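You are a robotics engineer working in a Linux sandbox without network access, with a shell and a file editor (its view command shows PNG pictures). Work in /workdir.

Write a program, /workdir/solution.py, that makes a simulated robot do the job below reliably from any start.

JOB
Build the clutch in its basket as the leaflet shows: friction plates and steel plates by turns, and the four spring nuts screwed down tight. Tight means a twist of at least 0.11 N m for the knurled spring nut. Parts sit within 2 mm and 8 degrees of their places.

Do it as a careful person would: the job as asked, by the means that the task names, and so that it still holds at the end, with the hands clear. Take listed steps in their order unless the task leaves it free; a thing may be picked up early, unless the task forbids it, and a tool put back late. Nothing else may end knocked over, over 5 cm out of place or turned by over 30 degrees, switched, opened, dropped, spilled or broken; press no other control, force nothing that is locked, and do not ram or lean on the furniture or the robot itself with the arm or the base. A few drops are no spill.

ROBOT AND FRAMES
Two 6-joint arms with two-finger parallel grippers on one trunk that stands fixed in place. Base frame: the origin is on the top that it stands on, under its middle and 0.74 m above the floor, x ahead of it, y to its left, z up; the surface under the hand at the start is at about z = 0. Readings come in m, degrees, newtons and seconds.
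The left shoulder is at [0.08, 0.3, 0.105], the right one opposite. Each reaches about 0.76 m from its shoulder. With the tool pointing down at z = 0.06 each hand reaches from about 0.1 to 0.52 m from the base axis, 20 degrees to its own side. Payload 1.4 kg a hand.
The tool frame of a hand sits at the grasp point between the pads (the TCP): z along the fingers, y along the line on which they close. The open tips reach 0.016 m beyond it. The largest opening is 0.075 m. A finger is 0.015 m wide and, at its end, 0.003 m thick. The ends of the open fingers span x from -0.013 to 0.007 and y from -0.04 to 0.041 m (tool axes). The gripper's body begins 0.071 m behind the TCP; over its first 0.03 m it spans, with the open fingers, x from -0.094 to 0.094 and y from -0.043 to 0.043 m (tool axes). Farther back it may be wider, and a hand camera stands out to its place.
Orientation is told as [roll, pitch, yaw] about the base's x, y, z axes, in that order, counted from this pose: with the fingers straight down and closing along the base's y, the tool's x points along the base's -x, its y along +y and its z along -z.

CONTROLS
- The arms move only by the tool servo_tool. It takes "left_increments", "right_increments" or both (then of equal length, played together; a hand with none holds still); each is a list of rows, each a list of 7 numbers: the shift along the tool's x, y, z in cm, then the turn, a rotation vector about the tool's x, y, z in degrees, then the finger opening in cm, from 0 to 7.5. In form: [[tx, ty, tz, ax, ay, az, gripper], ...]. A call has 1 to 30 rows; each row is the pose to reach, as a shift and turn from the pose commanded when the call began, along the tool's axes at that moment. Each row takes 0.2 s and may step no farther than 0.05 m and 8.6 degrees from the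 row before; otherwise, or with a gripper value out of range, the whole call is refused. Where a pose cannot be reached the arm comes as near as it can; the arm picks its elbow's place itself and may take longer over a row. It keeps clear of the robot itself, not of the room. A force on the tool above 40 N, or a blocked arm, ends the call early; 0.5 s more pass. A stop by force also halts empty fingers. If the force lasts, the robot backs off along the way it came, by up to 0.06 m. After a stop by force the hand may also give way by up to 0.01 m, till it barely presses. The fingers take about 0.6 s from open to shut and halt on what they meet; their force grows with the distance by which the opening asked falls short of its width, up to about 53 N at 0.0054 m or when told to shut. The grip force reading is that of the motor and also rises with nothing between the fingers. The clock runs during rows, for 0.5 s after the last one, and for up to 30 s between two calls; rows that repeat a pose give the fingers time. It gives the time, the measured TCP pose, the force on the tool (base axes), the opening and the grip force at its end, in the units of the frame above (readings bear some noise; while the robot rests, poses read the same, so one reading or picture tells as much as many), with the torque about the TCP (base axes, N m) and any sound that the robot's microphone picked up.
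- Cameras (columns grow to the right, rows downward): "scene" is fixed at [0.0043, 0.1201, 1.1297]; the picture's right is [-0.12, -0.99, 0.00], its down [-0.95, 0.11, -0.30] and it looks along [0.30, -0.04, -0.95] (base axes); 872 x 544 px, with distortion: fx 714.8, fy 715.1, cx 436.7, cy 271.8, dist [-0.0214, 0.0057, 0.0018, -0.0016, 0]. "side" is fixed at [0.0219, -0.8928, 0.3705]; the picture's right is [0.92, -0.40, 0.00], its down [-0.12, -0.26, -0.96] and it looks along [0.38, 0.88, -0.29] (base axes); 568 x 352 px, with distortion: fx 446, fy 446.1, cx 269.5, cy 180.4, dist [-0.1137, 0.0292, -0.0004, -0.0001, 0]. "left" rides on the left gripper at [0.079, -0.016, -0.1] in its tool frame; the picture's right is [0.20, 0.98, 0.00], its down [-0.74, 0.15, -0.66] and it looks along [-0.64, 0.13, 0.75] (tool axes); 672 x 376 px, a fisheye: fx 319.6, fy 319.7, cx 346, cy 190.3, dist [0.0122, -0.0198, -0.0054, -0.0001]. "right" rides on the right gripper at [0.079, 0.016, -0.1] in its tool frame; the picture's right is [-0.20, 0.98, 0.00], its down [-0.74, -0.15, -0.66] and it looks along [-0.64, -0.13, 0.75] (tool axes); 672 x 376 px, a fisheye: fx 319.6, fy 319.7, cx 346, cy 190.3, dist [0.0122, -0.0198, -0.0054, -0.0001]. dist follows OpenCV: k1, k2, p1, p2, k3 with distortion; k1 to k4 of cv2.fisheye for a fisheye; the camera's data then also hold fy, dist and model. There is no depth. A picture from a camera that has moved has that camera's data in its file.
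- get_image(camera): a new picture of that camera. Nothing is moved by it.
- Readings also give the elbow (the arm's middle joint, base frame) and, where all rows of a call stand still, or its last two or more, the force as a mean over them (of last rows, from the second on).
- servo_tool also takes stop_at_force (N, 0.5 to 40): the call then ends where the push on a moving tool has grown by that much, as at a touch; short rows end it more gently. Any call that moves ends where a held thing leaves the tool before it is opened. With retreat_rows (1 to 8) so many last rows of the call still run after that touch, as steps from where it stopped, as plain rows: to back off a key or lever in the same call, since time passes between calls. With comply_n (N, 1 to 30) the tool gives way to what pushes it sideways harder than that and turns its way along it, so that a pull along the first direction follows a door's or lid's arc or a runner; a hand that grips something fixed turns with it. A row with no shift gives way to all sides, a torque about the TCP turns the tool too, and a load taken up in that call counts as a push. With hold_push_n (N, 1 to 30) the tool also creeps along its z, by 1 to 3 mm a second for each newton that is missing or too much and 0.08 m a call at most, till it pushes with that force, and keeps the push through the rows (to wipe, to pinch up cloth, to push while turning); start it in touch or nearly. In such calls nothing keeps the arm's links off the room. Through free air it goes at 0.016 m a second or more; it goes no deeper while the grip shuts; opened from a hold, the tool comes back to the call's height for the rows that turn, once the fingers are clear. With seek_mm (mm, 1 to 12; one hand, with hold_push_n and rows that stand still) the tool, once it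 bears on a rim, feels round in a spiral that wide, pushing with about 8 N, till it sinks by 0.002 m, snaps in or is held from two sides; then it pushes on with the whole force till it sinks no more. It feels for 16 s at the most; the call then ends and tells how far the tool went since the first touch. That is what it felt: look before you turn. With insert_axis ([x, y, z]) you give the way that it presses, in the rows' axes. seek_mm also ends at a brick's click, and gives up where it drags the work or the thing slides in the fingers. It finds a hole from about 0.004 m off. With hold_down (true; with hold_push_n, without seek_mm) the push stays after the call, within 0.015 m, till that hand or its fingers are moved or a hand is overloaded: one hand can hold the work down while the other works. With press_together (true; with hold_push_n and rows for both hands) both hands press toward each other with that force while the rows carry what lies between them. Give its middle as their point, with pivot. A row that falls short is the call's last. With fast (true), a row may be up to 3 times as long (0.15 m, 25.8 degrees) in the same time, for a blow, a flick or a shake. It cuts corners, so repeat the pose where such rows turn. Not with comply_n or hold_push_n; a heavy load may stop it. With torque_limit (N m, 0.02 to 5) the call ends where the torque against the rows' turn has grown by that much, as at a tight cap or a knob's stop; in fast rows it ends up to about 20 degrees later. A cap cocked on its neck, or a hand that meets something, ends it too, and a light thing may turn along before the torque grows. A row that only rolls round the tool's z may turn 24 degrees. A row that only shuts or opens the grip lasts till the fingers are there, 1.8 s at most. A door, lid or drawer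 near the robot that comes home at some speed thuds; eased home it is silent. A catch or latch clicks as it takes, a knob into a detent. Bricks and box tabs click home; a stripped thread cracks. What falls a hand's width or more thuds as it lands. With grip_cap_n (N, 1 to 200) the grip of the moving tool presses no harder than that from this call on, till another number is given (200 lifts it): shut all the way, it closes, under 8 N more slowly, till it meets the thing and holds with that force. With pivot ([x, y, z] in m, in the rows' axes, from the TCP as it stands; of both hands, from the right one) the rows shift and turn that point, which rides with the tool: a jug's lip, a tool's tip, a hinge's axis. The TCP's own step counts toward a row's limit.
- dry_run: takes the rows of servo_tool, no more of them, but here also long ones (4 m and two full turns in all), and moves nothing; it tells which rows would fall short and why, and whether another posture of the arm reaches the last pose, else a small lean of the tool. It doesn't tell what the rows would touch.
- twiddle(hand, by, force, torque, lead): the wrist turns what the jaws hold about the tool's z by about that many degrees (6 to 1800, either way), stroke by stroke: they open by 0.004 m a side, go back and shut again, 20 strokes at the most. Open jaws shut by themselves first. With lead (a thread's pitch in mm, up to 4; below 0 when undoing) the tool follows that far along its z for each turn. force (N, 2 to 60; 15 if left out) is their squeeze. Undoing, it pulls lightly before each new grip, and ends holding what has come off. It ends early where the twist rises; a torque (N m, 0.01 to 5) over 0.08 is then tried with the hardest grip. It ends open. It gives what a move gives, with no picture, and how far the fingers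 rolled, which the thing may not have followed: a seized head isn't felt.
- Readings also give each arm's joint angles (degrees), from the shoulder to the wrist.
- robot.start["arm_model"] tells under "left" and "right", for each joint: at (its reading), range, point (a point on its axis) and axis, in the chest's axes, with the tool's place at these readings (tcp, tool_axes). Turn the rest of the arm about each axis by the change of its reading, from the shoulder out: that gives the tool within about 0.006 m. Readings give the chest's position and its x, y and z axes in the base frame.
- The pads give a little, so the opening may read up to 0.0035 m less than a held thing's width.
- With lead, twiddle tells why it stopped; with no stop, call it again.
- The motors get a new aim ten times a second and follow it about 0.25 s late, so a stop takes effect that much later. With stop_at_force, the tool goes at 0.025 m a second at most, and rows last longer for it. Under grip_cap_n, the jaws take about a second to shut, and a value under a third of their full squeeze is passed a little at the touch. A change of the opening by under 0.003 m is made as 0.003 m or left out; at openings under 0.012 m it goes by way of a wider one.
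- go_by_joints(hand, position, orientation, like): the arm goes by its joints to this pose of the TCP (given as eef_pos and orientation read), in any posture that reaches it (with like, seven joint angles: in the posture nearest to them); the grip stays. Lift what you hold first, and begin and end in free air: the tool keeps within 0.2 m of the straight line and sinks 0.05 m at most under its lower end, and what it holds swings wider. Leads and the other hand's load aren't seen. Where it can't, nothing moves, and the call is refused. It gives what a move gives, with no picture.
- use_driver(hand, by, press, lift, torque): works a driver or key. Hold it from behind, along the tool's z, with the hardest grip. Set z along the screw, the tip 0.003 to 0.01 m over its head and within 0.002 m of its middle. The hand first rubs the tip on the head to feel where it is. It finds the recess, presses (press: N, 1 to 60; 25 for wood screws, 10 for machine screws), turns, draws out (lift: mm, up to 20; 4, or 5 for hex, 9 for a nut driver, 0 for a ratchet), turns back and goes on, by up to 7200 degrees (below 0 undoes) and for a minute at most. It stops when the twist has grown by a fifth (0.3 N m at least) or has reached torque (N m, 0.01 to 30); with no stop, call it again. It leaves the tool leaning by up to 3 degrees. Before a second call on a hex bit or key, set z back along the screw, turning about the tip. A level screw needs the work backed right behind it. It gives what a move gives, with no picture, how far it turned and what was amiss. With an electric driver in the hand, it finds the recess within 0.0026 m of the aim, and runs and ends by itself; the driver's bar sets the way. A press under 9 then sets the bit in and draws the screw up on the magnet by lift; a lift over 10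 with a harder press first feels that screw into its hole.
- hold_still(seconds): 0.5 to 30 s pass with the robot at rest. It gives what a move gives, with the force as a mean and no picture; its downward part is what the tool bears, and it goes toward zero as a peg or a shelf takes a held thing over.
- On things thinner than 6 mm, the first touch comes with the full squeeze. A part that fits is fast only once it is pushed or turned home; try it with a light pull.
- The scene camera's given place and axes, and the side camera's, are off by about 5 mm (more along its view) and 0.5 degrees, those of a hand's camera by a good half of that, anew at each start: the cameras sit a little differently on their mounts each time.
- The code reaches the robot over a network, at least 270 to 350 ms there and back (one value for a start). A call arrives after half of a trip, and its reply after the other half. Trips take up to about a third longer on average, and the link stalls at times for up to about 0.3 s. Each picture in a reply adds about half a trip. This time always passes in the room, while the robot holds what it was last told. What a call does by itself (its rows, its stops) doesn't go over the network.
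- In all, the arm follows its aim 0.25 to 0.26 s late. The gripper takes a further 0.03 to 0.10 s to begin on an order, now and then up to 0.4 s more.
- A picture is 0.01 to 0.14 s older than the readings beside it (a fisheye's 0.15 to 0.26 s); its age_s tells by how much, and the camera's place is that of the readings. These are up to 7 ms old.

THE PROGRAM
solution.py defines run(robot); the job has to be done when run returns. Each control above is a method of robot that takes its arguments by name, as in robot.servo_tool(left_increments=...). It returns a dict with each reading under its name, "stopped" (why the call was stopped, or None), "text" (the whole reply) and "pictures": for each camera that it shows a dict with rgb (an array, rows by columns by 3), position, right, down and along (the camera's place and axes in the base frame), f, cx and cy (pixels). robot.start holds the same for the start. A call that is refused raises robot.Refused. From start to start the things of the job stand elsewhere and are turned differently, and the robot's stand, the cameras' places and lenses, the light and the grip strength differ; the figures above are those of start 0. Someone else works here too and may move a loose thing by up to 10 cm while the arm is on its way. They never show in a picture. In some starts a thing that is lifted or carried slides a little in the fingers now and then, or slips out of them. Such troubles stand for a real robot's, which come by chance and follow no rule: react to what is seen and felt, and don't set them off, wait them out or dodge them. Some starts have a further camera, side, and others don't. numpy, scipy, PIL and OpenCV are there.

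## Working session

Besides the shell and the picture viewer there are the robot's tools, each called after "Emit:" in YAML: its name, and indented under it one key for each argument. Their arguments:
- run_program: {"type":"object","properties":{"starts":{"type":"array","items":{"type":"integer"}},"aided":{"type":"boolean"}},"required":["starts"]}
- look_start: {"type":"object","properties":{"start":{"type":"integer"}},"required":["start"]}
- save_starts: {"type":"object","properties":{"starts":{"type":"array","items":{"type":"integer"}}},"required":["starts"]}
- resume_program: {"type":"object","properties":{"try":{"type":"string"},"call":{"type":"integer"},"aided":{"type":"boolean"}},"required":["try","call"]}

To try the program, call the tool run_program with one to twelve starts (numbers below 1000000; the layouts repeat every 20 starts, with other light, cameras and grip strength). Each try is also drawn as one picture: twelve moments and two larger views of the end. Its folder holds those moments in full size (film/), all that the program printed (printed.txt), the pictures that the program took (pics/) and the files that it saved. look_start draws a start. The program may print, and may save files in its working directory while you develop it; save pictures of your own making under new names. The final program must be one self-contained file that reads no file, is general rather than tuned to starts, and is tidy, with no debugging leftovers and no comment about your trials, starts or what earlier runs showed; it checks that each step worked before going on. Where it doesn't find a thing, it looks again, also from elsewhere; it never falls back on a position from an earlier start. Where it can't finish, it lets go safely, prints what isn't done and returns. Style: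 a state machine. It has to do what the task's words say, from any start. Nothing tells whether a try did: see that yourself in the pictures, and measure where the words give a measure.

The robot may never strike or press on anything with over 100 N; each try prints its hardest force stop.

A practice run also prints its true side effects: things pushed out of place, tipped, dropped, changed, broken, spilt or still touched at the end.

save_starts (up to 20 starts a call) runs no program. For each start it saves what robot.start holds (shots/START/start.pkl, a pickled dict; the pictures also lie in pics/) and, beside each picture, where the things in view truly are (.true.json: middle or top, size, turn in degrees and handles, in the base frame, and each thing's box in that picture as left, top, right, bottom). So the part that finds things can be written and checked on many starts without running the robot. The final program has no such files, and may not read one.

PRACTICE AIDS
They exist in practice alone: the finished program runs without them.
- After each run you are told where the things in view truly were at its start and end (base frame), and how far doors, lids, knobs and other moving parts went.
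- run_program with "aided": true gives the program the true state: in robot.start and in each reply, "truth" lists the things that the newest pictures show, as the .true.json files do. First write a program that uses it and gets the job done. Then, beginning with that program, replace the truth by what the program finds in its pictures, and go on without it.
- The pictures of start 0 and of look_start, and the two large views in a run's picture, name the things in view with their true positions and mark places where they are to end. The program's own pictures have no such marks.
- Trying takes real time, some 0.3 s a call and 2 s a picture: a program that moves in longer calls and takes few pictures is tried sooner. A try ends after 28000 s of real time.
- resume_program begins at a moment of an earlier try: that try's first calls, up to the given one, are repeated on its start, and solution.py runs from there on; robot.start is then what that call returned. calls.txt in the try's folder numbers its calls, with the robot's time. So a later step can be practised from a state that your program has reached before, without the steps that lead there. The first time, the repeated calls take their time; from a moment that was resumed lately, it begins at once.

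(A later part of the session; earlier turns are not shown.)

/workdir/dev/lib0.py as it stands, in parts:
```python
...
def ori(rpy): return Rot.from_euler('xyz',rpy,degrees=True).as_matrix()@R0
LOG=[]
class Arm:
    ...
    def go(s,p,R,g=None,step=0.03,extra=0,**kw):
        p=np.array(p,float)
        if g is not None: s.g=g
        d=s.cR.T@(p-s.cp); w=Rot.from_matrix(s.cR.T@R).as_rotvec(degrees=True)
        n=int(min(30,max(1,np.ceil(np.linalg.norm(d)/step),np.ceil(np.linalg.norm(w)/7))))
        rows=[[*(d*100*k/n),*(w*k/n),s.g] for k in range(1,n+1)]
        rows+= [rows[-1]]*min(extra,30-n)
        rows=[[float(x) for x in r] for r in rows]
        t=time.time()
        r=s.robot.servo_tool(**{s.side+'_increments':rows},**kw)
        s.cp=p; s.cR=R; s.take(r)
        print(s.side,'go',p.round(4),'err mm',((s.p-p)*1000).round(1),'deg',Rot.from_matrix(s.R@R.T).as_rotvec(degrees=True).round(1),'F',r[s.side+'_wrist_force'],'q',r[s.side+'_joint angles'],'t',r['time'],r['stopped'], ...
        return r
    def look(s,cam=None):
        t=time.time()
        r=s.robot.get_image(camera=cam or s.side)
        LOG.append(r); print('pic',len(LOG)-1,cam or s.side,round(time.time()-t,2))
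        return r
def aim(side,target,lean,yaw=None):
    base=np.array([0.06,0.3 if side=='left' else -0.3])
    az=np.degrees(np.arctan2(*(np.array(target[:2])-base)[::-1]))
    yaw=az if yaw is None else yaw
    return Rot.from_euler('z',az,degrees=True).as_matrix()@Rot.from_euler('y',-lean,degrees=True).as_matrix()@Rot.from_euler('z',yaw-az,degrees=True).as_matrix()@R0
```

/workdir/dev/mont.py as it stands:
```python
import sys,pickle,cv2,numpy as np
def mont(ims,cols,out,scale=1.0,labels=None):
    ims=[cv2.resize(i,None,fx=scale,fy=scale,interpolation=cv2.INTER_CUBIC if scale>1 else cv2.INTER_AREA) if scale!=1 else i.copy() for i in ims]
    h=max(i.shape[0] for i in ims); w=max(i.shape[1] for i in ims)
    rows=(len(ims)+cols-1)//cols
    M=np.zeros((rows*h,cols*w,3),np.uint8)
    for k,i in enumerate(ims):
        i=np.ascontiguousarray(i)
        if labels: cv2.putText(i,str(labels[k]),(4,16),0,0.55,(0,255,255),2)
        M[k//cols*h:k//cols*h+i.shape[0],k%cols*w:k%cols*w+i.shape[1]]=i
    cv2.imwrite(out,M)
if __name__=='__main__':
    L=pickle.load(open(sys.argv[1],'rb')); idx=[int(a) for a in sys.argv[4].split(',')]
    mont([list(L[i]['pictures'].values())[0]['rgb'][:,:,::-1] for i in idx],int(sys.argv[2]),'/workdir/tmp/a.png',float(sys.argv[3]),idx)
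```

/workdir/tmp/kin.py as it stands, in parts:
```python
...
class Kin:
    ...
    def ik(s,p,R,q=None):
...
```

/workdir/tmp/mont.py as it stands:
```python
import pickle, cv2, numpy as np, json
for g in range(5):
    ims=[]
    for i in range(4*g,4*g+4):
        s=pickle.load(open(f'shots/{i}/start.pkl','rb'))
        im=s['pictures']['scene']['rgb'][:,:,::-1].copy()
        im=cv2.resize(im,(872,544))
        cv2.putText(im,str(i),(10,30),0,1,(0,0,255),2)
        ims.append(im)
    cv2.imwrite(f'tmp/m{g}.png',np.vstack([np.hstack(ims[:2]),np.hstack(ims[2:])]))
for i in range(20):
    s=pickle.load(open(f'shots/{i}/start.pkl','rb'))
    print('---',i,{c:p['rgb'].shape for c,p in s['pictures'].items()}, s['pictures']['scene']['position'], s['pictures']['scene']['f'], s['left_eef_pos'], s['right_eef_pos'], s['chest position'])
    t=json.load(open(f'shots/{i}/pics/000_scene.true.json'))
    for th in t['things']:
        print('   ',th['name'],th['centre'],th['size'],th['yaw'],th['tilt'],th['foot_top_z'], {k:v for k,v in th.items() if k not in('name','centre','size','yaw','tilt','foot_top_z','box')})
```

View /workdir/tmp/a.png

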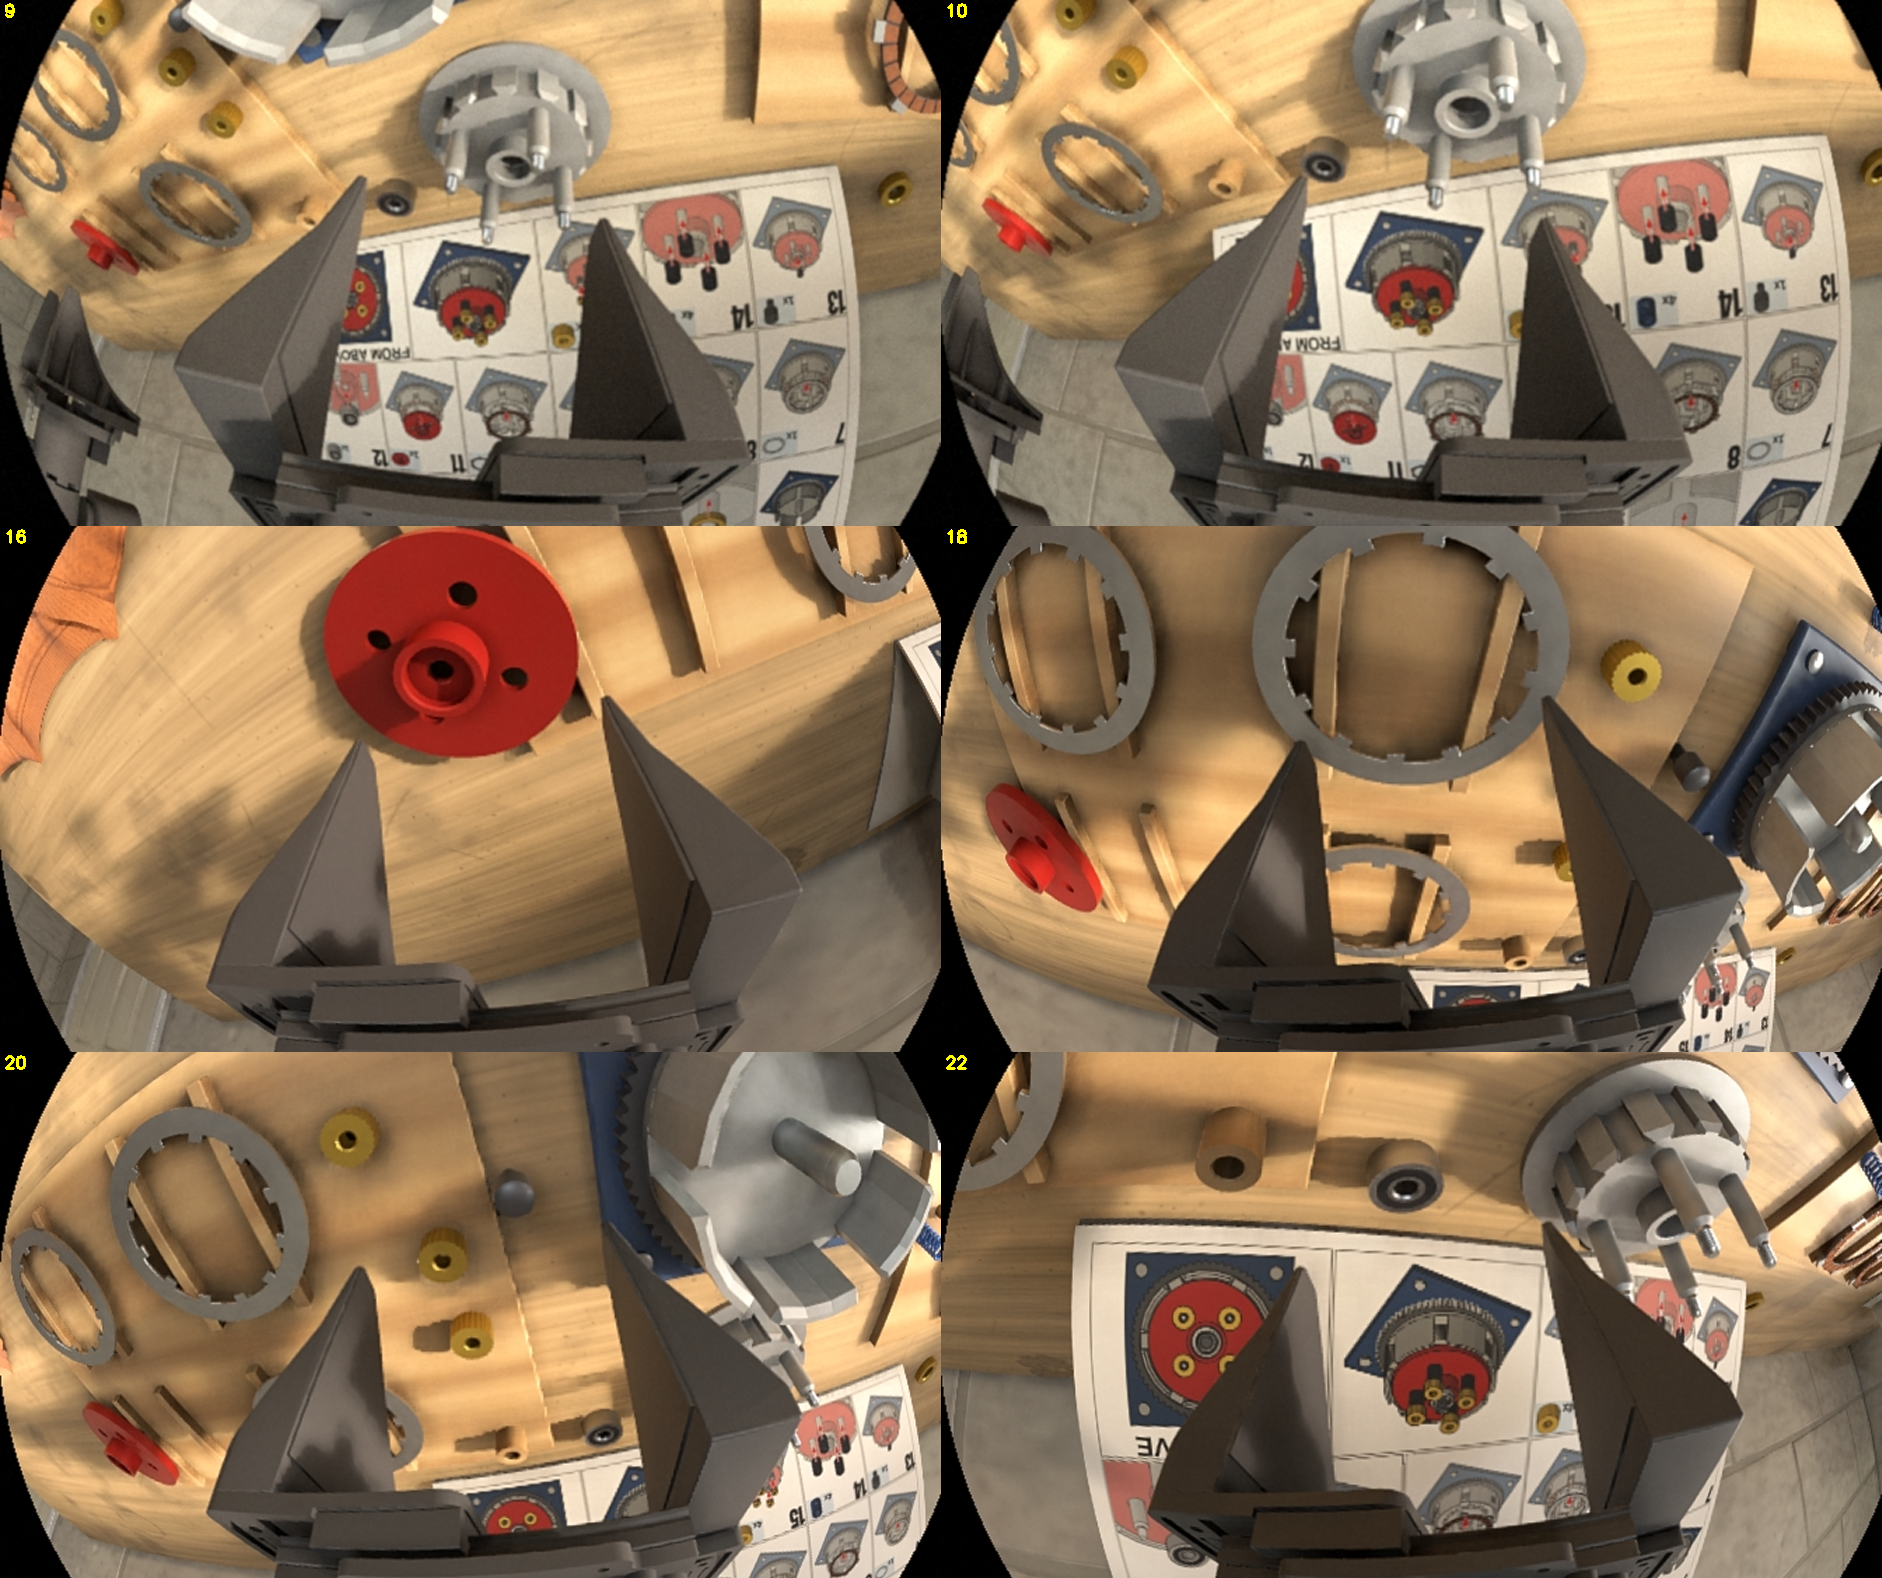

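```bash
cd /workdir; python3 - <<'E'
s=open('dev/lib0.py').read()
s=s.replace("""        print(s.side,'go',""","""        if np.linalg.norm(s.p-p)>0.02:
            print('SHORT',[l for l in r['text'].split('\\n') if not l.startswith(('left_','right_','chest'))],r['stopped']); s.cp=s.p.copy(); s.cR=s.R.copy()
        STEPS.append((s.side,p,R,{k:v for k,v in r.items() if k not in('text','truth')}))
        if not QUIET: print(s.side,'go',""")
s=s.replace("LOG=[]","LOG=[]; STEPS=[]; QUIET=True")
s=s.replace("LOG.append(r); print('pic',len(LOG)-1,cam or s.side,round(time.time()-t,2))","r['state']=s.r; LOG.append(r)")
open('dev/lib0.py','w').write(s)
E
cat dev/lib0.py > solution.py; cat >> solution.py <<'E'
def run(robot):
    L=Arm(robot,'left'); Rr=Arm(robot,'right')
    Rr.go((0.25,-0.4,0.14),aim('right',(0.25,-0.4),10))
    p0=np.array([0.31,0.06,0.115]); R=aim('left',p0,0)
    L.go((0.3,0.2,0.125),R); L.go(p0,R)
    for ax in range(3):
        for k in list(range(1,9))+list(range(7,-9,-1))+list(range(-7,1)):
            d=np.zeros(3); d[ax]=k*0.0015
            L.go(p0+d,R)
            if k in (8,-8,0): L.look()
    for ax in range(3):
        for k in [1,2,3,4,3,2,1,0,-1,-2,-3,-4,-3,-2,-1,0]:
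            d=np.zeros(3); d[ax]=k*1.0
            L.go(p0,Rot.from_rotvec(d,degrees=True).as_matrix()@R)
            if k in (4,-4,0): L.look()
    pickle.dump(STEPS,open('steps.pkl','wb'))
    pickle.dump(LOG,open('log.pkl','wb'))
E
```

```text
(no output)
```

Emit:
run_program:
  starts: [5]
  aided: true

```text
start 5: the program ran to its end; ended at 171 s after 171 calls; force stops 0; side effects: none; picture: runs/004_start5/film.png
truly, at the start (base frame, m): clutch basket middle [0.31, 0.06, 0.035], turned -90.0 degrees; hub spacer middle [0.205, 0.095, 0.004], turned -94.0 degrees; clutch hub middle [0.47, 0.06, 0.032], turned -90.0 degrees; friction plate middle [0.283, 0.44, 0.019], turned -90.0 degrees; steel plate middle [0.266, -0.213, 0.018], turned -87.0 degrees; friction plate middle [0.283, 0.296, 0.019], turned -90.0 degrees; steel plate middle [0.274, -0.356, 0.018], turned -87.0 degrees; friction plate middle [0.427, 0.44, 0.019], turned -90.0 degrees; steel plate middle [0.41, -0.205, 0.018], turned -87.0 degrees; friction plate middle [0.427, 0.296, 0.019], turned -90.0 degrees; red pressure plate middle [0.39, -0.414, 0.022], turned -15.0 degrees; lifter bearing middle [0.118, 0.001, 0.006], turned -82.0 degrees; lifter pin middle [0.536, -0.195, 0.013], turned 32.0 degrees; clutch spring middle [0.138, 0.123, 0.011], turned -38.0 degrees; clutch spring middle [0.286, 0.198, 0.02], turned -90.0 degrees; clutch spring middle [0.326, 0.164, 0.011], turned 70.0 degrees
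truly, at the end (base frame, m): clutch basket middle [0.31, 0.06, 0.035], turned -90.0 degrees; hub spacer middle [0.205, 0.095, 0.004], turned -94.0 degrees; clutch hub middle [0.47, 0.06, 0.032], turned -90.0 degrees; friction plate middle [0.283, 0.44, 0.019], turned -90.0 degrees; steel plate middle [0.266, -0.213, 0.018], turned -87.0 degrees; friction plate middle [0.283, 0.296, 0.019], turned -90.0 degrees; steel plate middle [0.274, -0.356, 0.018], turned -87.0 degrees; friction plate middle [0.427, 0.44, 0.019], turned -90.0 degrees; steel plate middle [0.41, -0.205, 0.018], turned -87.0 degrees; friction plate middle [0.427, 0.296, 0.019], turned -90.0 degrees; red pressure plate middle [0.39, -0.414, 0.022], turned -15.0 degrees; lifter bearing middle [0.118, 0.001, 0.006], turned -82.0 degrees; lifter pin middle [0.536, -0.195, 0.013], turned 32.0 degrees; clutch spring middle [0.138, 0.123, 0.011], turned -38.0 degrees; clutch spring middle [0.286, 0.198, 0.02], turned -90.0 degrees; clutch spring middle [0.326, 0.164, 0.011], turned 70.0 degrees
```

```bash
cd /workdir; python3 -c "import matplotlib" ; cp tmp/kin.py dev/kin.py; python3 - <<'E'
import sys; sys.path.insert(0,'dev')
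from kin import *
from lib0 import ori
S=pickle.load(open('runs/004_start5/steps.pkl','rb'))
st=pickle.load(open('shots/5/start.pkl','rb'))
k=Kin(st['arm_model']['left'],np.array(st['chest position']))
np.set_printoptions(suppress=True,linewidth=200,precision=2)
p0=np.array([0.31,0.06,0.115])
for i,(side,p,R,r) in enumerate(S):
    if side!='left' or (i%2 and i<99) : continue
    qc,_=k.ik(p,R); pm=np.array(r['left_eef_pos']); Rm=ori(r['left_orientation']); qm,_=k.ik(pm,Rm,qc)
    q=np.array(r['left_joint angles'])[[0,1,3,4,5,6]]
    if i<99 or i%2==0: print(i,((p-p0)*1000).round(1),((pm-p0)*1000).round(1),'qc',np.degrees(qc).round(1),'dq',np.degrees(qm-qc))
print(np.degrees(qm)-q)
E
```

```text
2 [0. 0. 0.] [-0.4  1.8  5.7] qc [43.8 26.7 73.7 79.5 90.  -0. ] dq [-0.59 -0.7  -0.34  0.64 -1.   -0.46]
4 [3. 0. 0.] [2.2 1.2 5. ] qc [43.5 27.3 72.9 79.8 90.  -0.3] dq [-0.5  -0.47 -0.48  0.75 -1.   -0.27]
6 [6. 0. 0.] [4.3 0.1 4.2] qc [43.2 27.8 72.1 80.1 90.  -0.6] dq [-0.3  -0.35 -0.45  0.71 -1.    0.03]
8 [9. 0. 0.] [ 6.9 -1.2  4.1] qc [42.9 28.4 71.3 80.3 90.  -0.9] dq [-0.12 -0.41 -0.37  0.49 -1.    0.21]
10 [12.  0.  0.] [10.  -1.4  4.3] qc [42.6 28.9 70.4 80.6 90.  -1.2] dq [-0.11 -0.35 -0.51  0.57 -1.01  0.22]
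12 [9. 0. 0.] [ 8.8 -1.   3.3] qc [42.9 28.4 71.3 80.3 90.  -0.9] dq [-0.32  0.12 -0.94  0.74 -1.   -0.09]
14 [6. 0. 0.] [ 5.7 -0.6 -0.1] qc [43.2 27.8 72.1 80.1 90.  -0.6] dq [-0.34  0.69 -0.9   0.82 -0.99 -0.21]
16 [3. 0. 0.] [ 4.1  0.9 -1.8] qc [43.5 27.3 72.9 79.8 90.  -0.3] dq [-0.64  0.97 -0.87  0.81 -0.99 -0.51]
18 [0. 0. 0.] [ 1.4  1.1 -0.5] qc [43.8 26.7 73.7 79.5 90.  -0. ] dq [-0.7   0.9  -1.06  0.97 -0.99 -0.56]
20 [-3.  0.  0.] [-2.1  1.2  0. ] qc [44.1 26.2 74.5 79.3 90.   0.3] dq [-0.66  0.89 -1.13  1.15 -1.   -0.53]
22 [-6.  0.  0.] [-4.3  1.5 -0.1] qc [44.4 25.7 75.3 79.  90.   0.6] dq [-0.77  0.86 -1.09  1.03 -1.   -0.74]
24 [-9.  0.  0.] [-7.  -0.3  0.1] qc [44.7 25.1 76.1 78.8 90.   0.9] dq [-0.63  1.21 -1.64  1.22 -1.01 -0.5 ]
26 [-12.   0.   0.] [-10.1   1.5   0.2] qc [45.1 24.6 76.8 78.6 90.   1.2] dq [-0.81  0.87 -1.15  1.07 -1.01 -0.68]
28 [-9.  0.  0.] [-9.2  1.9  0. ] qc [44.7 25.1 76.1 78.8 90.   0.9] dq [-0.65  0.44 -0.49  0.84 -1.01 -0.41]
30 [-6.  0.  0.] [-8.3  1.2  1.1] qc [44.4 25.7 75.3 79.  90.   0.6] dq [-0.35 -0.2   0.12  0.47 -1.   -0.12]
32 [-3.  0.  0.] [-4.8 -0.5  3.8] qc [44.1 26.2 74.5 79.3 90.   0.3] dq [-0.23 -0.5  -0.18  0.38 -1.    0.1 ]
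34 [0. 0. 0.] [-1.8 -0.9  3.4] qc [43.8 26.7 73.7 79.5 90.  -0. ] dq [-0.18 -0.43 -0.19  0.32 -1.    0.15]
36 [0. 3. 0.] [-0.1  0.9  3.6] qc [43.5 26.2 74.5 79.3 90.  -0.3] dq [-0.23  0.09 -1.    0.61 -1.    0.1 ]
38 [0. 6. 0.] [-0.7  3.5  1.3] qc [43.2 25.7 75.2 79.1 90.  -0.7] dq [-0.13  0.63 -1.16  0.84 -1.    0.21]
40 [0. 9. 0.] [-0.2  6.3  0.2] qc [42.9 25.2 76.  78.8 90.  -1. ] dq [-0.15  1.05 -1.46  1.02 -0.99  0.18]
42 [ 0. 12.  0.] [-0.1  9.5 -0.4] qc [42.5 24.7 76.7 78.6 90.  -1.3] dq [-0.18  1.23 -1.54  1.13 -0.98  0.15]
44 [0. 9. 0.] [-0.6  9.2 -0.2] qc [42.9 25.2 76.  78.8 90.  -1. ] dq [-0.41  0.69 -0.81  0.94 -0.98 -0.18]
46 [0. 6. 0.] [0.  7.2 1.5] qc [43.2 25.7 75.2 79.1 90.  -0.7] dq [-0.57  0.25 -0.62  0.8  -0.99 -0.44]
48 [0. 3. 0.] [0.6 4.6 3.3] qc [43.5 26.2 74.5 79.3 90.  -0.3] dq [-0.68 -0.31 -0.33  0.45 -1.   -0.55]
50 [0. 0. 0.] [1.1 2.1 3.8] qc [43.8 26.7 73.7 79.5 90.  -0. ] dq [-0.78 -0.41 -0.32  0.43 -1.   -0.65]
52 [ 0. -3.  0.] [ 0.7 -2.   4. ] qc [44.1 27.2 73.  79.8 90.   0.3] dq [-0.6  -0.29 -0.53  0.52 -1.   -0.57]
54 [ 0. -6.  0.] [ 0.4 -4.5  3.8] qc [44.4 27.8 72.2 80.  90.   0.6] dq [-0.63 -0.45 -0.25  0.39 -1.   -0.5 ]
56 [ 0. -9.  0.] [-0.7 -7.4  4. ] qc [44.8 28.3 71.4 80.3 90.   0.9] dq [-0.53 -0.67  0.04  0.32 -1.   -0.4 ]
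58 [  0. -12.   0.] [  0.3 -10.1   4.5] qc [45.1 28.9 70.5 80.6 90.   1.2] dq [-0.65 -0.53 -0.27  0.49 -1.   -0.52]
60 [ 0. -9.  0.] [ 1.3 -9.6  4.5] qc [44.8 28.3 71.4 80.3 90.   0.9] dq [-0.51  0.11 -1.23  0.81 -1.   -0.28]
62 [ 0. -6.  0.] [-0.2 -7.3  1.6] qc [44.4 27.8 72.2 80.  90.   0.6] dq [-0.3   0.63 -1.23  0.99 -1.    0.03]
64 [ 0. -3.  0.] [-0.9 -4.8 -0.4] qc [44.1 27.2 73.  79.8 90.   0.3] dq [-0.18  0.98 -1.21  1.03 -1.01  0.15]
66 [0. 0. 0.] [-0.8 -2.6 -0.6] qc [43.8 26.7 73.7 79.5 90.  -0. ] dq [-0.11  1.23 -1.52  1.18 -1.    0.22]
68 [0. 0. 3.] [-0.7 -1.8  0.4] qc [43.8 26.8 73.  80.2 90.  -0. ] dq [-0.2   0.97 -0.7   0.52 -1.    0.13]
70 [0. 0. 6.] [-1.1 -0.8  1.8] qc [43.8 26.8 72.2 81.  90.  -0. ] dq [-0.27  0.9  -0.19  0.29 -1.    0.06]
72 [0. 0. 9.] [-1.5 -0.6  5.7] qc [43.8 26.9 71.4 81.7 90.  -0. ] dq [-0.25  0.8  -0.25  0.44 -1.    0.08]
74 [ 0.  0. 12.] [-1.4 -0.7  9.6] qc [43.8 27.  70.6 82.4 90.  -0. ] dq [-0.25  0.75 -0.39  0.54 -1.    0.08]
76 [0. 0. 9.] [-0.5 -1.4  9. ] qc [43.8 26.9 71.4 81.7 90.  -0. ] dq [-0.28  0.78 -1.05  0.86 -1.    0.16]
78 [0. 0. 6.] [-0.6 -1.4  6.8] qc [43.8 26.8 72.2 81.  90.  -0. ] dq [-0.27  0.78 -1.22  1.04 -1.    0.17]
80 [0. 0. 3.] [-0.9 -1.   2.8] qc [43.8 26.8 73.  80.2 90.  -0. ] dq [-0.28  0.84 -1.04  1.   -1.    0.15]
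82 [0. 0. 0.] [-1.  -1.1  0.2] qc [43.8 26.7 73.7 79.5 90.  -0. ] dq [-0.25  0.84 -1.14  1.1  -1.    0.09]
84 [ 0.  0. -3.] [-0.7 -1.4 -1.9] qc [43.8 26.7 74.5 78.8 90.  -0. ] dq [-0.24  0.85 -1.38  1.22 -1.    0.09]
86 [ 0.  0. -6.] [-0.5 -1.  -5.5] qc [43.8 26.7 75.2 78.1 90.  -0. ] dq [-0.31  0.81 -1.17  1.07 -1.    0.02]
88 [ 0.  0. -9.] [-0.4 -1.4 -7.7] qc [43.8 26.6 75.9 77.5 90.  -0. ] dq [-0.27  0.79 -1.35  1.16 -1.    0.06]
90 [  0.   0. -12.] [ -0.9  -0.7 -12.1] qc [43.8 26.6 76.6 76.8 90.  -0. ] dq [-0.3   0.78 -0.97  1.   -1.    0.03]
92 [ 0.  0. -9.] [ -1.3  -0.4 -11.8] qc [43.8 26.6 75.9 77.5 90.  -0. ] dq [-0.29  0.75 -0.29  0.45 -1.    0.04]
94 [ 0.  0. -6.] [-1.  -0.7 -8.6] qc [43.8 26.7 75.2 78.1 90.  -0. ] dq [-0.29  0.74 -0.36  0.41 -1.    0.04]
96 [ 0.  0. -3.] [-1.3 -0.3 -5.5] qc [43.8 26.7 74.5 78.8 90.  -0. ] dq [-0.29  0.72 -0.33  0.51 -1.   -0.06]
98 [0. 0. 0.] [-1.  -0.4 -2.7] qc [43.8 26.7 73.7 79.5 90.  -0. ] dq [-0.32  0.58 -0.1   0.23 -1.    0.01]
100 [0. 0. 0.] [0.7 1.4 4.4] qc [44.4 28.2 71.8 81.4 91.4  0.6] dq [-0.66 -0.35 -0.55  0.6  -1.03 -0.64]
102 [0. 0. 0.] [0.5 1.2 4.7] qc [45.  29.7 69.9 83.2 92.8  1.2] dq [-0.59 -0.45 -0.5   0.53 -1.04 -0.83]
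104 [0. 0. 0.] [ 0.4  0.1 -0.2] qc [44.4 28.2 71.8 81.4 91.4  0.6] dq [-0.24  0.8  -1.02  0.92 -0.44 -0.23]
106 [0. 0. 0.] [ 0.  -0.2 -0.4] qc [43.8 26.7 73.7 79.5 90.  -0. ] dq [-0.02  1.07 -1.31  1.24 -0.01  0.31]
108 [0. 0. 0.] [-0.1 -1.1 -0.7] qc [43.2 25.3 75.6 77.7 88.5 -0.6] dq [-0.02  0.97 -1.12  0.94 -0.35 -0.01]
110 [0. 0. 0.] [ 0.2 -0.3 -0.2] qc [42.6 23.9 77.4 76.  87.1 -1.2] dq [-0.15  0.86 -1.07  0.97 -0.29  0.21]
112 [0. 0. 0.] [-0.6  1.1  2.7] qc [43.2 25.3 75.6 77.7 88.5 -0.6] dq [-0.47 -0.36 -0.1   0.37 -0.97 -0.46]
114 [0. 0. 0.] [0.2 0.7 4.3] qc [43.8 26.7 73.7 79.5 90.  -0. ] dq [-0.49 -0.52 -0.29  0.33 -1.01 -0.76]
116 [0. 0. 0.] [-0.5  0.9  4.1] qc [43.2 28.2 71.8 81.5 88.6 -0.6] dq [-0.23 -0.42 -0.34  0.53 -0.41 -0.18]
118 [0. 0. 0.] [0.  0.7 4.2] qc [42.7 29.8 69.8 83.4 87.3 -1.2] dq [-0.31 -0.22 -0.64  0.7  -0.52 -0.21]
120 [0. 0. 0.] [ 1.4 -0.5  0.4] qc [43.2 28.2 71.8 81.5 88.6 -0.6] dq [-0.5   1.29 -1.83  1.43 -0.98 -0.55]
122 [0. 0. 0.] [ 0.9  0.2 -1.1] qc [43.8 26.7 73.7 79.5 90.  -0. ] dq [-0.56  1.06 -1.15  1.   -1.09 -0.73]
124 [0. 0. 0.] [ 1.2  0.2 -0.8] qc [44.4 25.2 75.7 77.7 91.4  0.6] dq [-0.62  1.13 -1.33  1.12 -1.1  -0.57]
126 [0. 0. 0.] [ 0.6 -0.5 -0.6] qc [45.  23.8 77.6 75.8 92.8  1.1] dq [-0.5   1.06 -1.29  1.07 -1.21 -0.7 ]
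128 [0. 0. 0.] [-0.3  0.5  4.7] qc [44.4 25.2 75.7 77.7 91.4  0.6] dq [-0.19 -0.34 -0.62  0.7  -0.39 -0.14]
130 [0. 0. 0.] [-1.1  0.5  4.5] qc [43.8 26.7 73.7 79.5 90.  -0. ] dq [-0.06 -0.53 -0.31  0.53 -0.2   0.27]
132 [0. 0. 0.] [-0.9  0.3  4.7] qc [43.6 26.7 73.7 79.5 90.   1.8] dq [-0.16 -0.46 -0.44  0.59 -0.7  -0.83]
134 [0. 0. 0.] [-1.3 -0.9  4.1] qc [43.4 26.7 73.8 79.5 90.   3.5] dq [ 0.07 -0.14 -0.74  0.75 -0.59 -0.8 ]
136 [0. 0. 0.] [-0.9 -0.6  3.1] qc [43.6 26.7 73.7 79.5 90.   1.8] dq [-0.13 -0.03 -0.65  0.67 -0.6   0.1 ]
138 [0. 0. 0.] [-0.5 -0.2  2.9] qc [43.8 26.7 73.7 79.5 90.  -0. ] dq [-0.22 -0.12 -0.5   0.52 -0.6   0.11]
140 [0. 0. 0.] [0.  0.2 2.9] qc [44.  26.7 73.7 79.5 90.  -1.8] dq [-0.35 -0.07 -0.57  0.56 -0.6   0.28]
142 [0. 0. 0.] [0.3 1.1 2.5] qc [44.3 26.7 73.8 79.5 90.  -3.6] dq [-0.47 -0.06 -0.49  0.58 -0.6   0.16]
144 [0. 0. 0.] [-0.3  1.   2.4] qc [44.  26.7 73.7 79.5 90.  -1.8] dq [-0.31 -0.06 -0.43  0.62 -0.6  -0.48]
146 [0. 0. 0.] [-0.9  0.6  2.3] qc [43.8 26.7 73.7 79.5 90.  -0. ] dq [-0.17 -0.02 -0.46  0.68 -0.6  -0.64]
[ 0.05  0.   -0.03  0.03 -0.   -0.06]Traceback (most recent call last):
  File "<string>", line 1, in <module>
    import matplotlib
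ModuleNotFoundError: No module named 'matplotlib'
```

```bash
cd /workdir; cat dev/lib0.py > solution.py; cat >> solution.py <<'E'
def view(A,tgt,dist,lean,roll,zmin,via=0.13):
    # camera looks at tgt
    base=np.array([0.06,0.3 if A.side=='left' else -0.3])
    tgt=np.array(tgt,float)
    az=np.degrees(np.arctan2(*(tgt[:2]-base)[::-1]))
    R=aim(A.side,tgt,lean,az+roll)
    s=1 if A.side=='left' else -1
    cam=np.array([0.079,-0.016*s,-0.1]); d=np.array([-0.45,0.09*s,0.89]); d/=np.linalg.norm(d)
    p=tgt-R@(cam+d*dist)
    p[2]=max(p[2],zmin)
    if np.linalg.norm(p-A.cp)>0.05 and (A.cp[2]<0.11 or p[2]<0.11):
        A.go([*A.cp[:2],max(A.cp[2],0.115)],A.cR); A.go([*p[:2],max(p[2],0.115)],R)
    A.go(p,R,extra=1); A.look()
def run(robot):
    L=Arm(robot,'left'); Rr=Arm(robot,'right')
    Rr.go((0.25,-0.4,0.14),aim('right',(0.25,-0.4),10))
    B=(0.31,0.06,0.04)
    for lean,roll in [(0,0),(0,50),(0,100),(0,-50),(0,-100),(20,0),(35,0),(20,60),(20,-60)]:
        view(L,B,0.2,lean,roll,0.105)
    H=(0.47,0.06,0.03)
    for lean,roll,d in [(15,0,0.17),(30,0,0.17),(40,0,0.16),(20,-50,0.19),(20,50,0.19)]:
        view(L,H,d,lean,roll,0.095)
    for c in [(0.427,0.296,0.02),(0.283,0.296,0.02),(0.427,0.44,0.02),(0.283,0.44,0.02)]:
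        for lean,roll in [(0,0),(15,70),(0,-70)]:
            view(L,c,0.19,lean,roll,0.06)
    view(L,(0.205,0.095,0.004),0.15,0,0,0.05); view(L,(0.205,0.095,0.004),0.15,0,60,0.05)
    view(L,(0.138,0.123,0.01),0.15,0,0,0.05)
    L.go([*L.cp[:2],0.13],L.cR)
    L.go((0.25,0.4,0.14),aim('left',(0.25,0.4),10))
    for lean,roll in [(10,0),(15,60),(15,-60),(30,0),(45,0)]:
        view(Rr,B,0.2,lean,roll,0.105)
    for c in [(0.41,-0.205,0.02),(0.266,-0.213,0.02),(0.274,-0.356,0.02),(0.39,-0.414,0.02)]:
        for lean,roll in [(0,0),(15,70),(0,-70)]:
            view(Rr,c,0.19,lean,roll,0.07)
    view(Rr,(0.39,-0.414,0.02),0.17,35,0,0.07)
    view(Rr,(0.536,-0.195,0.013),0.14,25,0,0.05)
    view(Rr,(0.536,-0.195,0.013),0.14,45,0,0.05)
    view(Rr,(0.118,0.001,0.006),0.14,0,-40,0.04)
    view(Rr,(0.118,0.001,0.006),0.14,25,-40,0.04)
    Rr.go([*Rr.cp[:2],0.14],Rr.cR)
    # look at the other gripper
    Rr.go((0.27,-0.06,0.16),aim('right',(0.27,-0.06),45,70),extra=1)
    for g,yaw in [(7.5,-20),(3,-20),(3,-110),(0,-65)]:
        L.go((0.3,0.06,0.13),aim('left',(0.3,0.06),0,yaw),g=g,extra=2); Rr.look(); L.look()
    pickle.dump(STEPS,open('steps.pkl','wb'))
    pickle.dump(LOG,open('log.pkl','wb'))
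E
```

```text
(no output)
```

Emit:
run_program:
  starts: [5]
  aided: true

```text
start 5: the program ran to its end; ended at 258 s after 145 calls; force stops 0; side effects: none; picture: runs/005_start5/film.png
truly, at the start (base frame, m): clutch basket middle [0.31, 0.06, 0.035], turned -90.0 degrees; hub spacer middle [0.205, 0.095, 0.004], turned -94.0 degrees; clutch hub middle [0.47, 0.06, 0.032], turned -90.0 degrees; friction plate middle [0.283, 0.44, 0.019], turned -90.0 degrees; steel plate middle [0.266, -0.213, 0.018], turned -87.0 degrees; friction plate middle [0.283, 0.296, 0.019], turned -90.0 degrees; steel plate middle [0.274, -0.356, 0.018], turned -87.0 degrees; friction plate middle [0.427, 0.44, 0.019], turned -90.0 degrees; steel plate middle [0.41, -0.205, 0.018], turned -87.0 degrees; friction plate middle [0.427, 0.296, 0.019], turned -90.0 degrees; red pressure plate middle [0.39, -0.414, 0.022], turned -15.0 degrees; lifter bearing middle [0.118, 0.001, 0.006], turned -82.0 degrees; lifter pin middle [0.536, -0.195, 0.013], turned 32.0 degrees; clutch spring middle [0.138, 0.123, 0.011], turned -38.0 degrees; clutch spring middle [0.286, 0.198, 0.02], turned -90.0 degrees; clutch spring middle [0.326, 0.164, 0.011], turned 70.0 degrees
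truly, at the end (base frame, m): clutch basket middle [0.31, 0.06, 0.035], turned -90.0 degrees; hub spacer middle [0.205, 0.095, 0.004], turned -94.0 degrees; clutch hub middle [0.47, 0.06, 0.032], turned -90.0 degrees; friction plate middle [0.283, 0.44, 0.019], turned -90.0 degrees; steel plate middle [0.266, -0.213, 0.018], turned -87.0 degrees; friction plate middle [0.283, 0.296, 0.019], turned -90.0 degrees; steel plate middle [0.274, -0.356, 0.018], turned -87.0 degrees; friction plate middle [0.427, 0.44, 0.019], turned -90.0 degrees; steel plate middle [0.41, -0.205, 0.018], turned -87.0 degrees; friction plate middle [0.427, 0.296, 0.019], turned -90.0 degrees; red pressure plate middle [0.39, -0.414, 0.022], turned -15.0 degrees; lifter bearing middle [0.118, 0.001, 0.006], turned -82.0 degrees; lifter pin middle [0.536, -0.195, 0.013], turned 32.0 degrees; clutch spring middle [0.138, 0.123, 0.011], turned -38.0 degrees; clutch spring middle [0.286, 0.198, 0.02], turned -90.0 degrees; clutch spring middle [0.326, 0.164, 0.011], turned 70.0 degrees
```

```bash
cd /workdir; cat runs/005_start5/printed.txt | cut -c1-400; python3 - <<'E'
import sys; sys.path.insert(0,'dev')
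from mont import *
L=pickle.load(open('runs/005_start5/log.pkl','rb')); print(len(L))
idx=[5,6,10,11,33,47,48,50,51,53,55,58]
mont([list(L[i]['pictures'].values())[0]['rgb'][:,:,::-1] for i in idx],3,'tmp/a.png',1.0,idx)
E
```

```text
59
```

View /workdir/tmp/a.png

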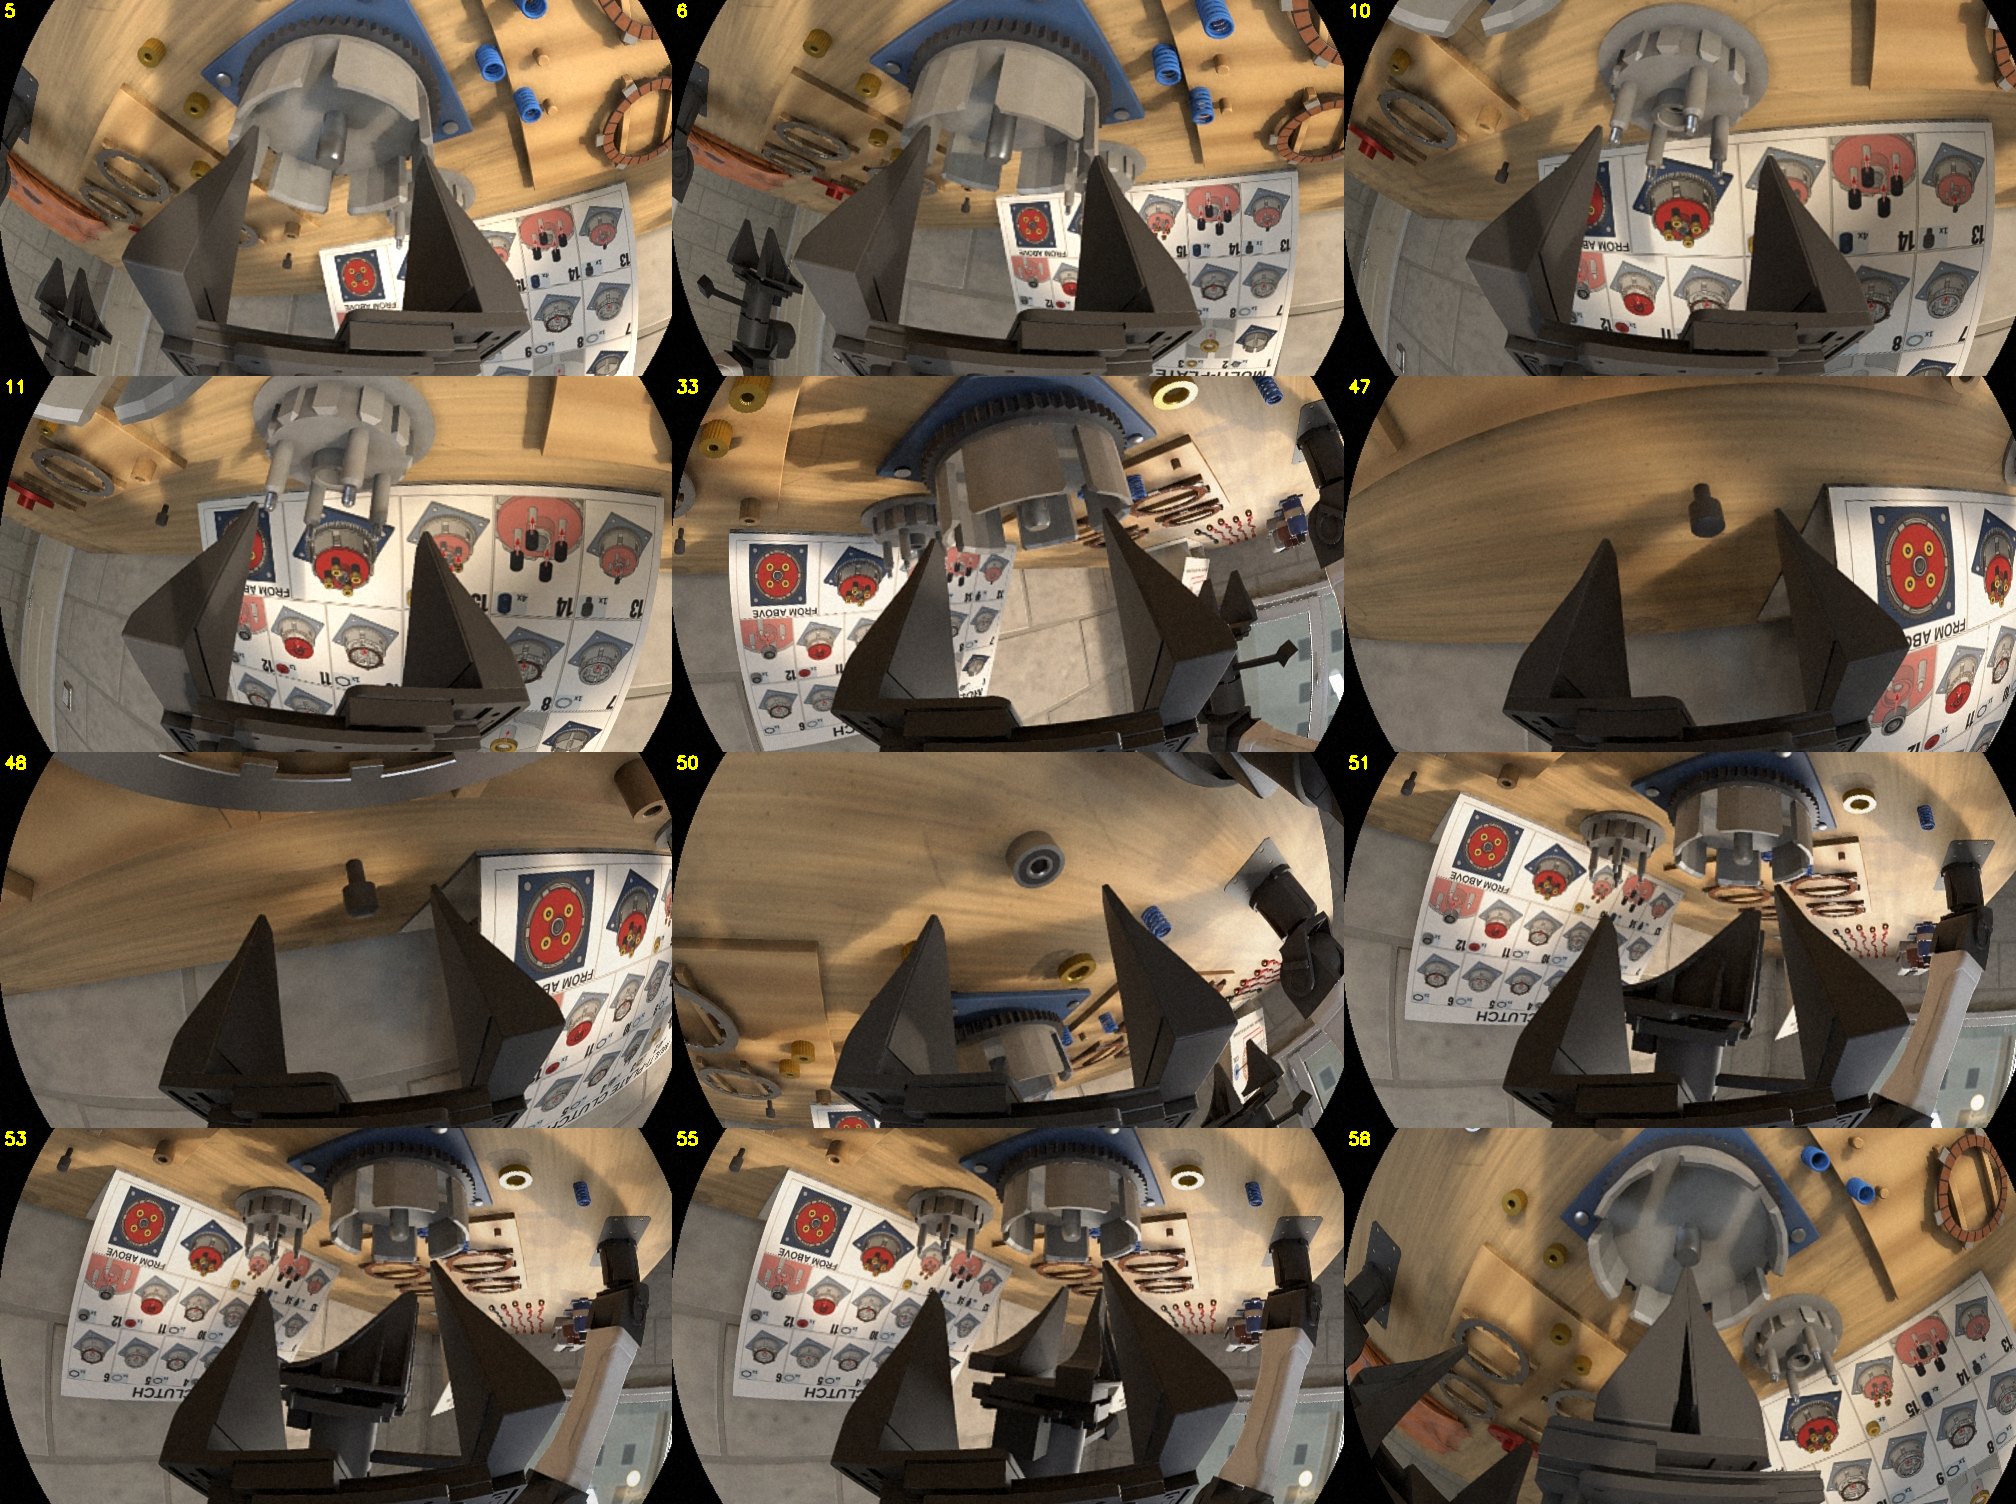

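```bash
cd /workdir; python3 - <<'E'
import sys; sys.path.insert(0,'dev')
from mont import *
L=pickle.load(open('runs/005_start5/log.pkl','rb'))
def g(i): return (255*(list(L[i]['pictures'].values())[0]['rgb'][:,:,::-1]/255.)**0.55).astype(np.uint8)
ims=[g(i)[140:340,250:470] for i in (53,55,57)]+[g(58)[130:330,230:450],g(54)[120:320,230:450],g(10)[0:200,230:450]]
mont(ims,3,'tmp/a.png',2.8)
E
```

```text
(no output)
```

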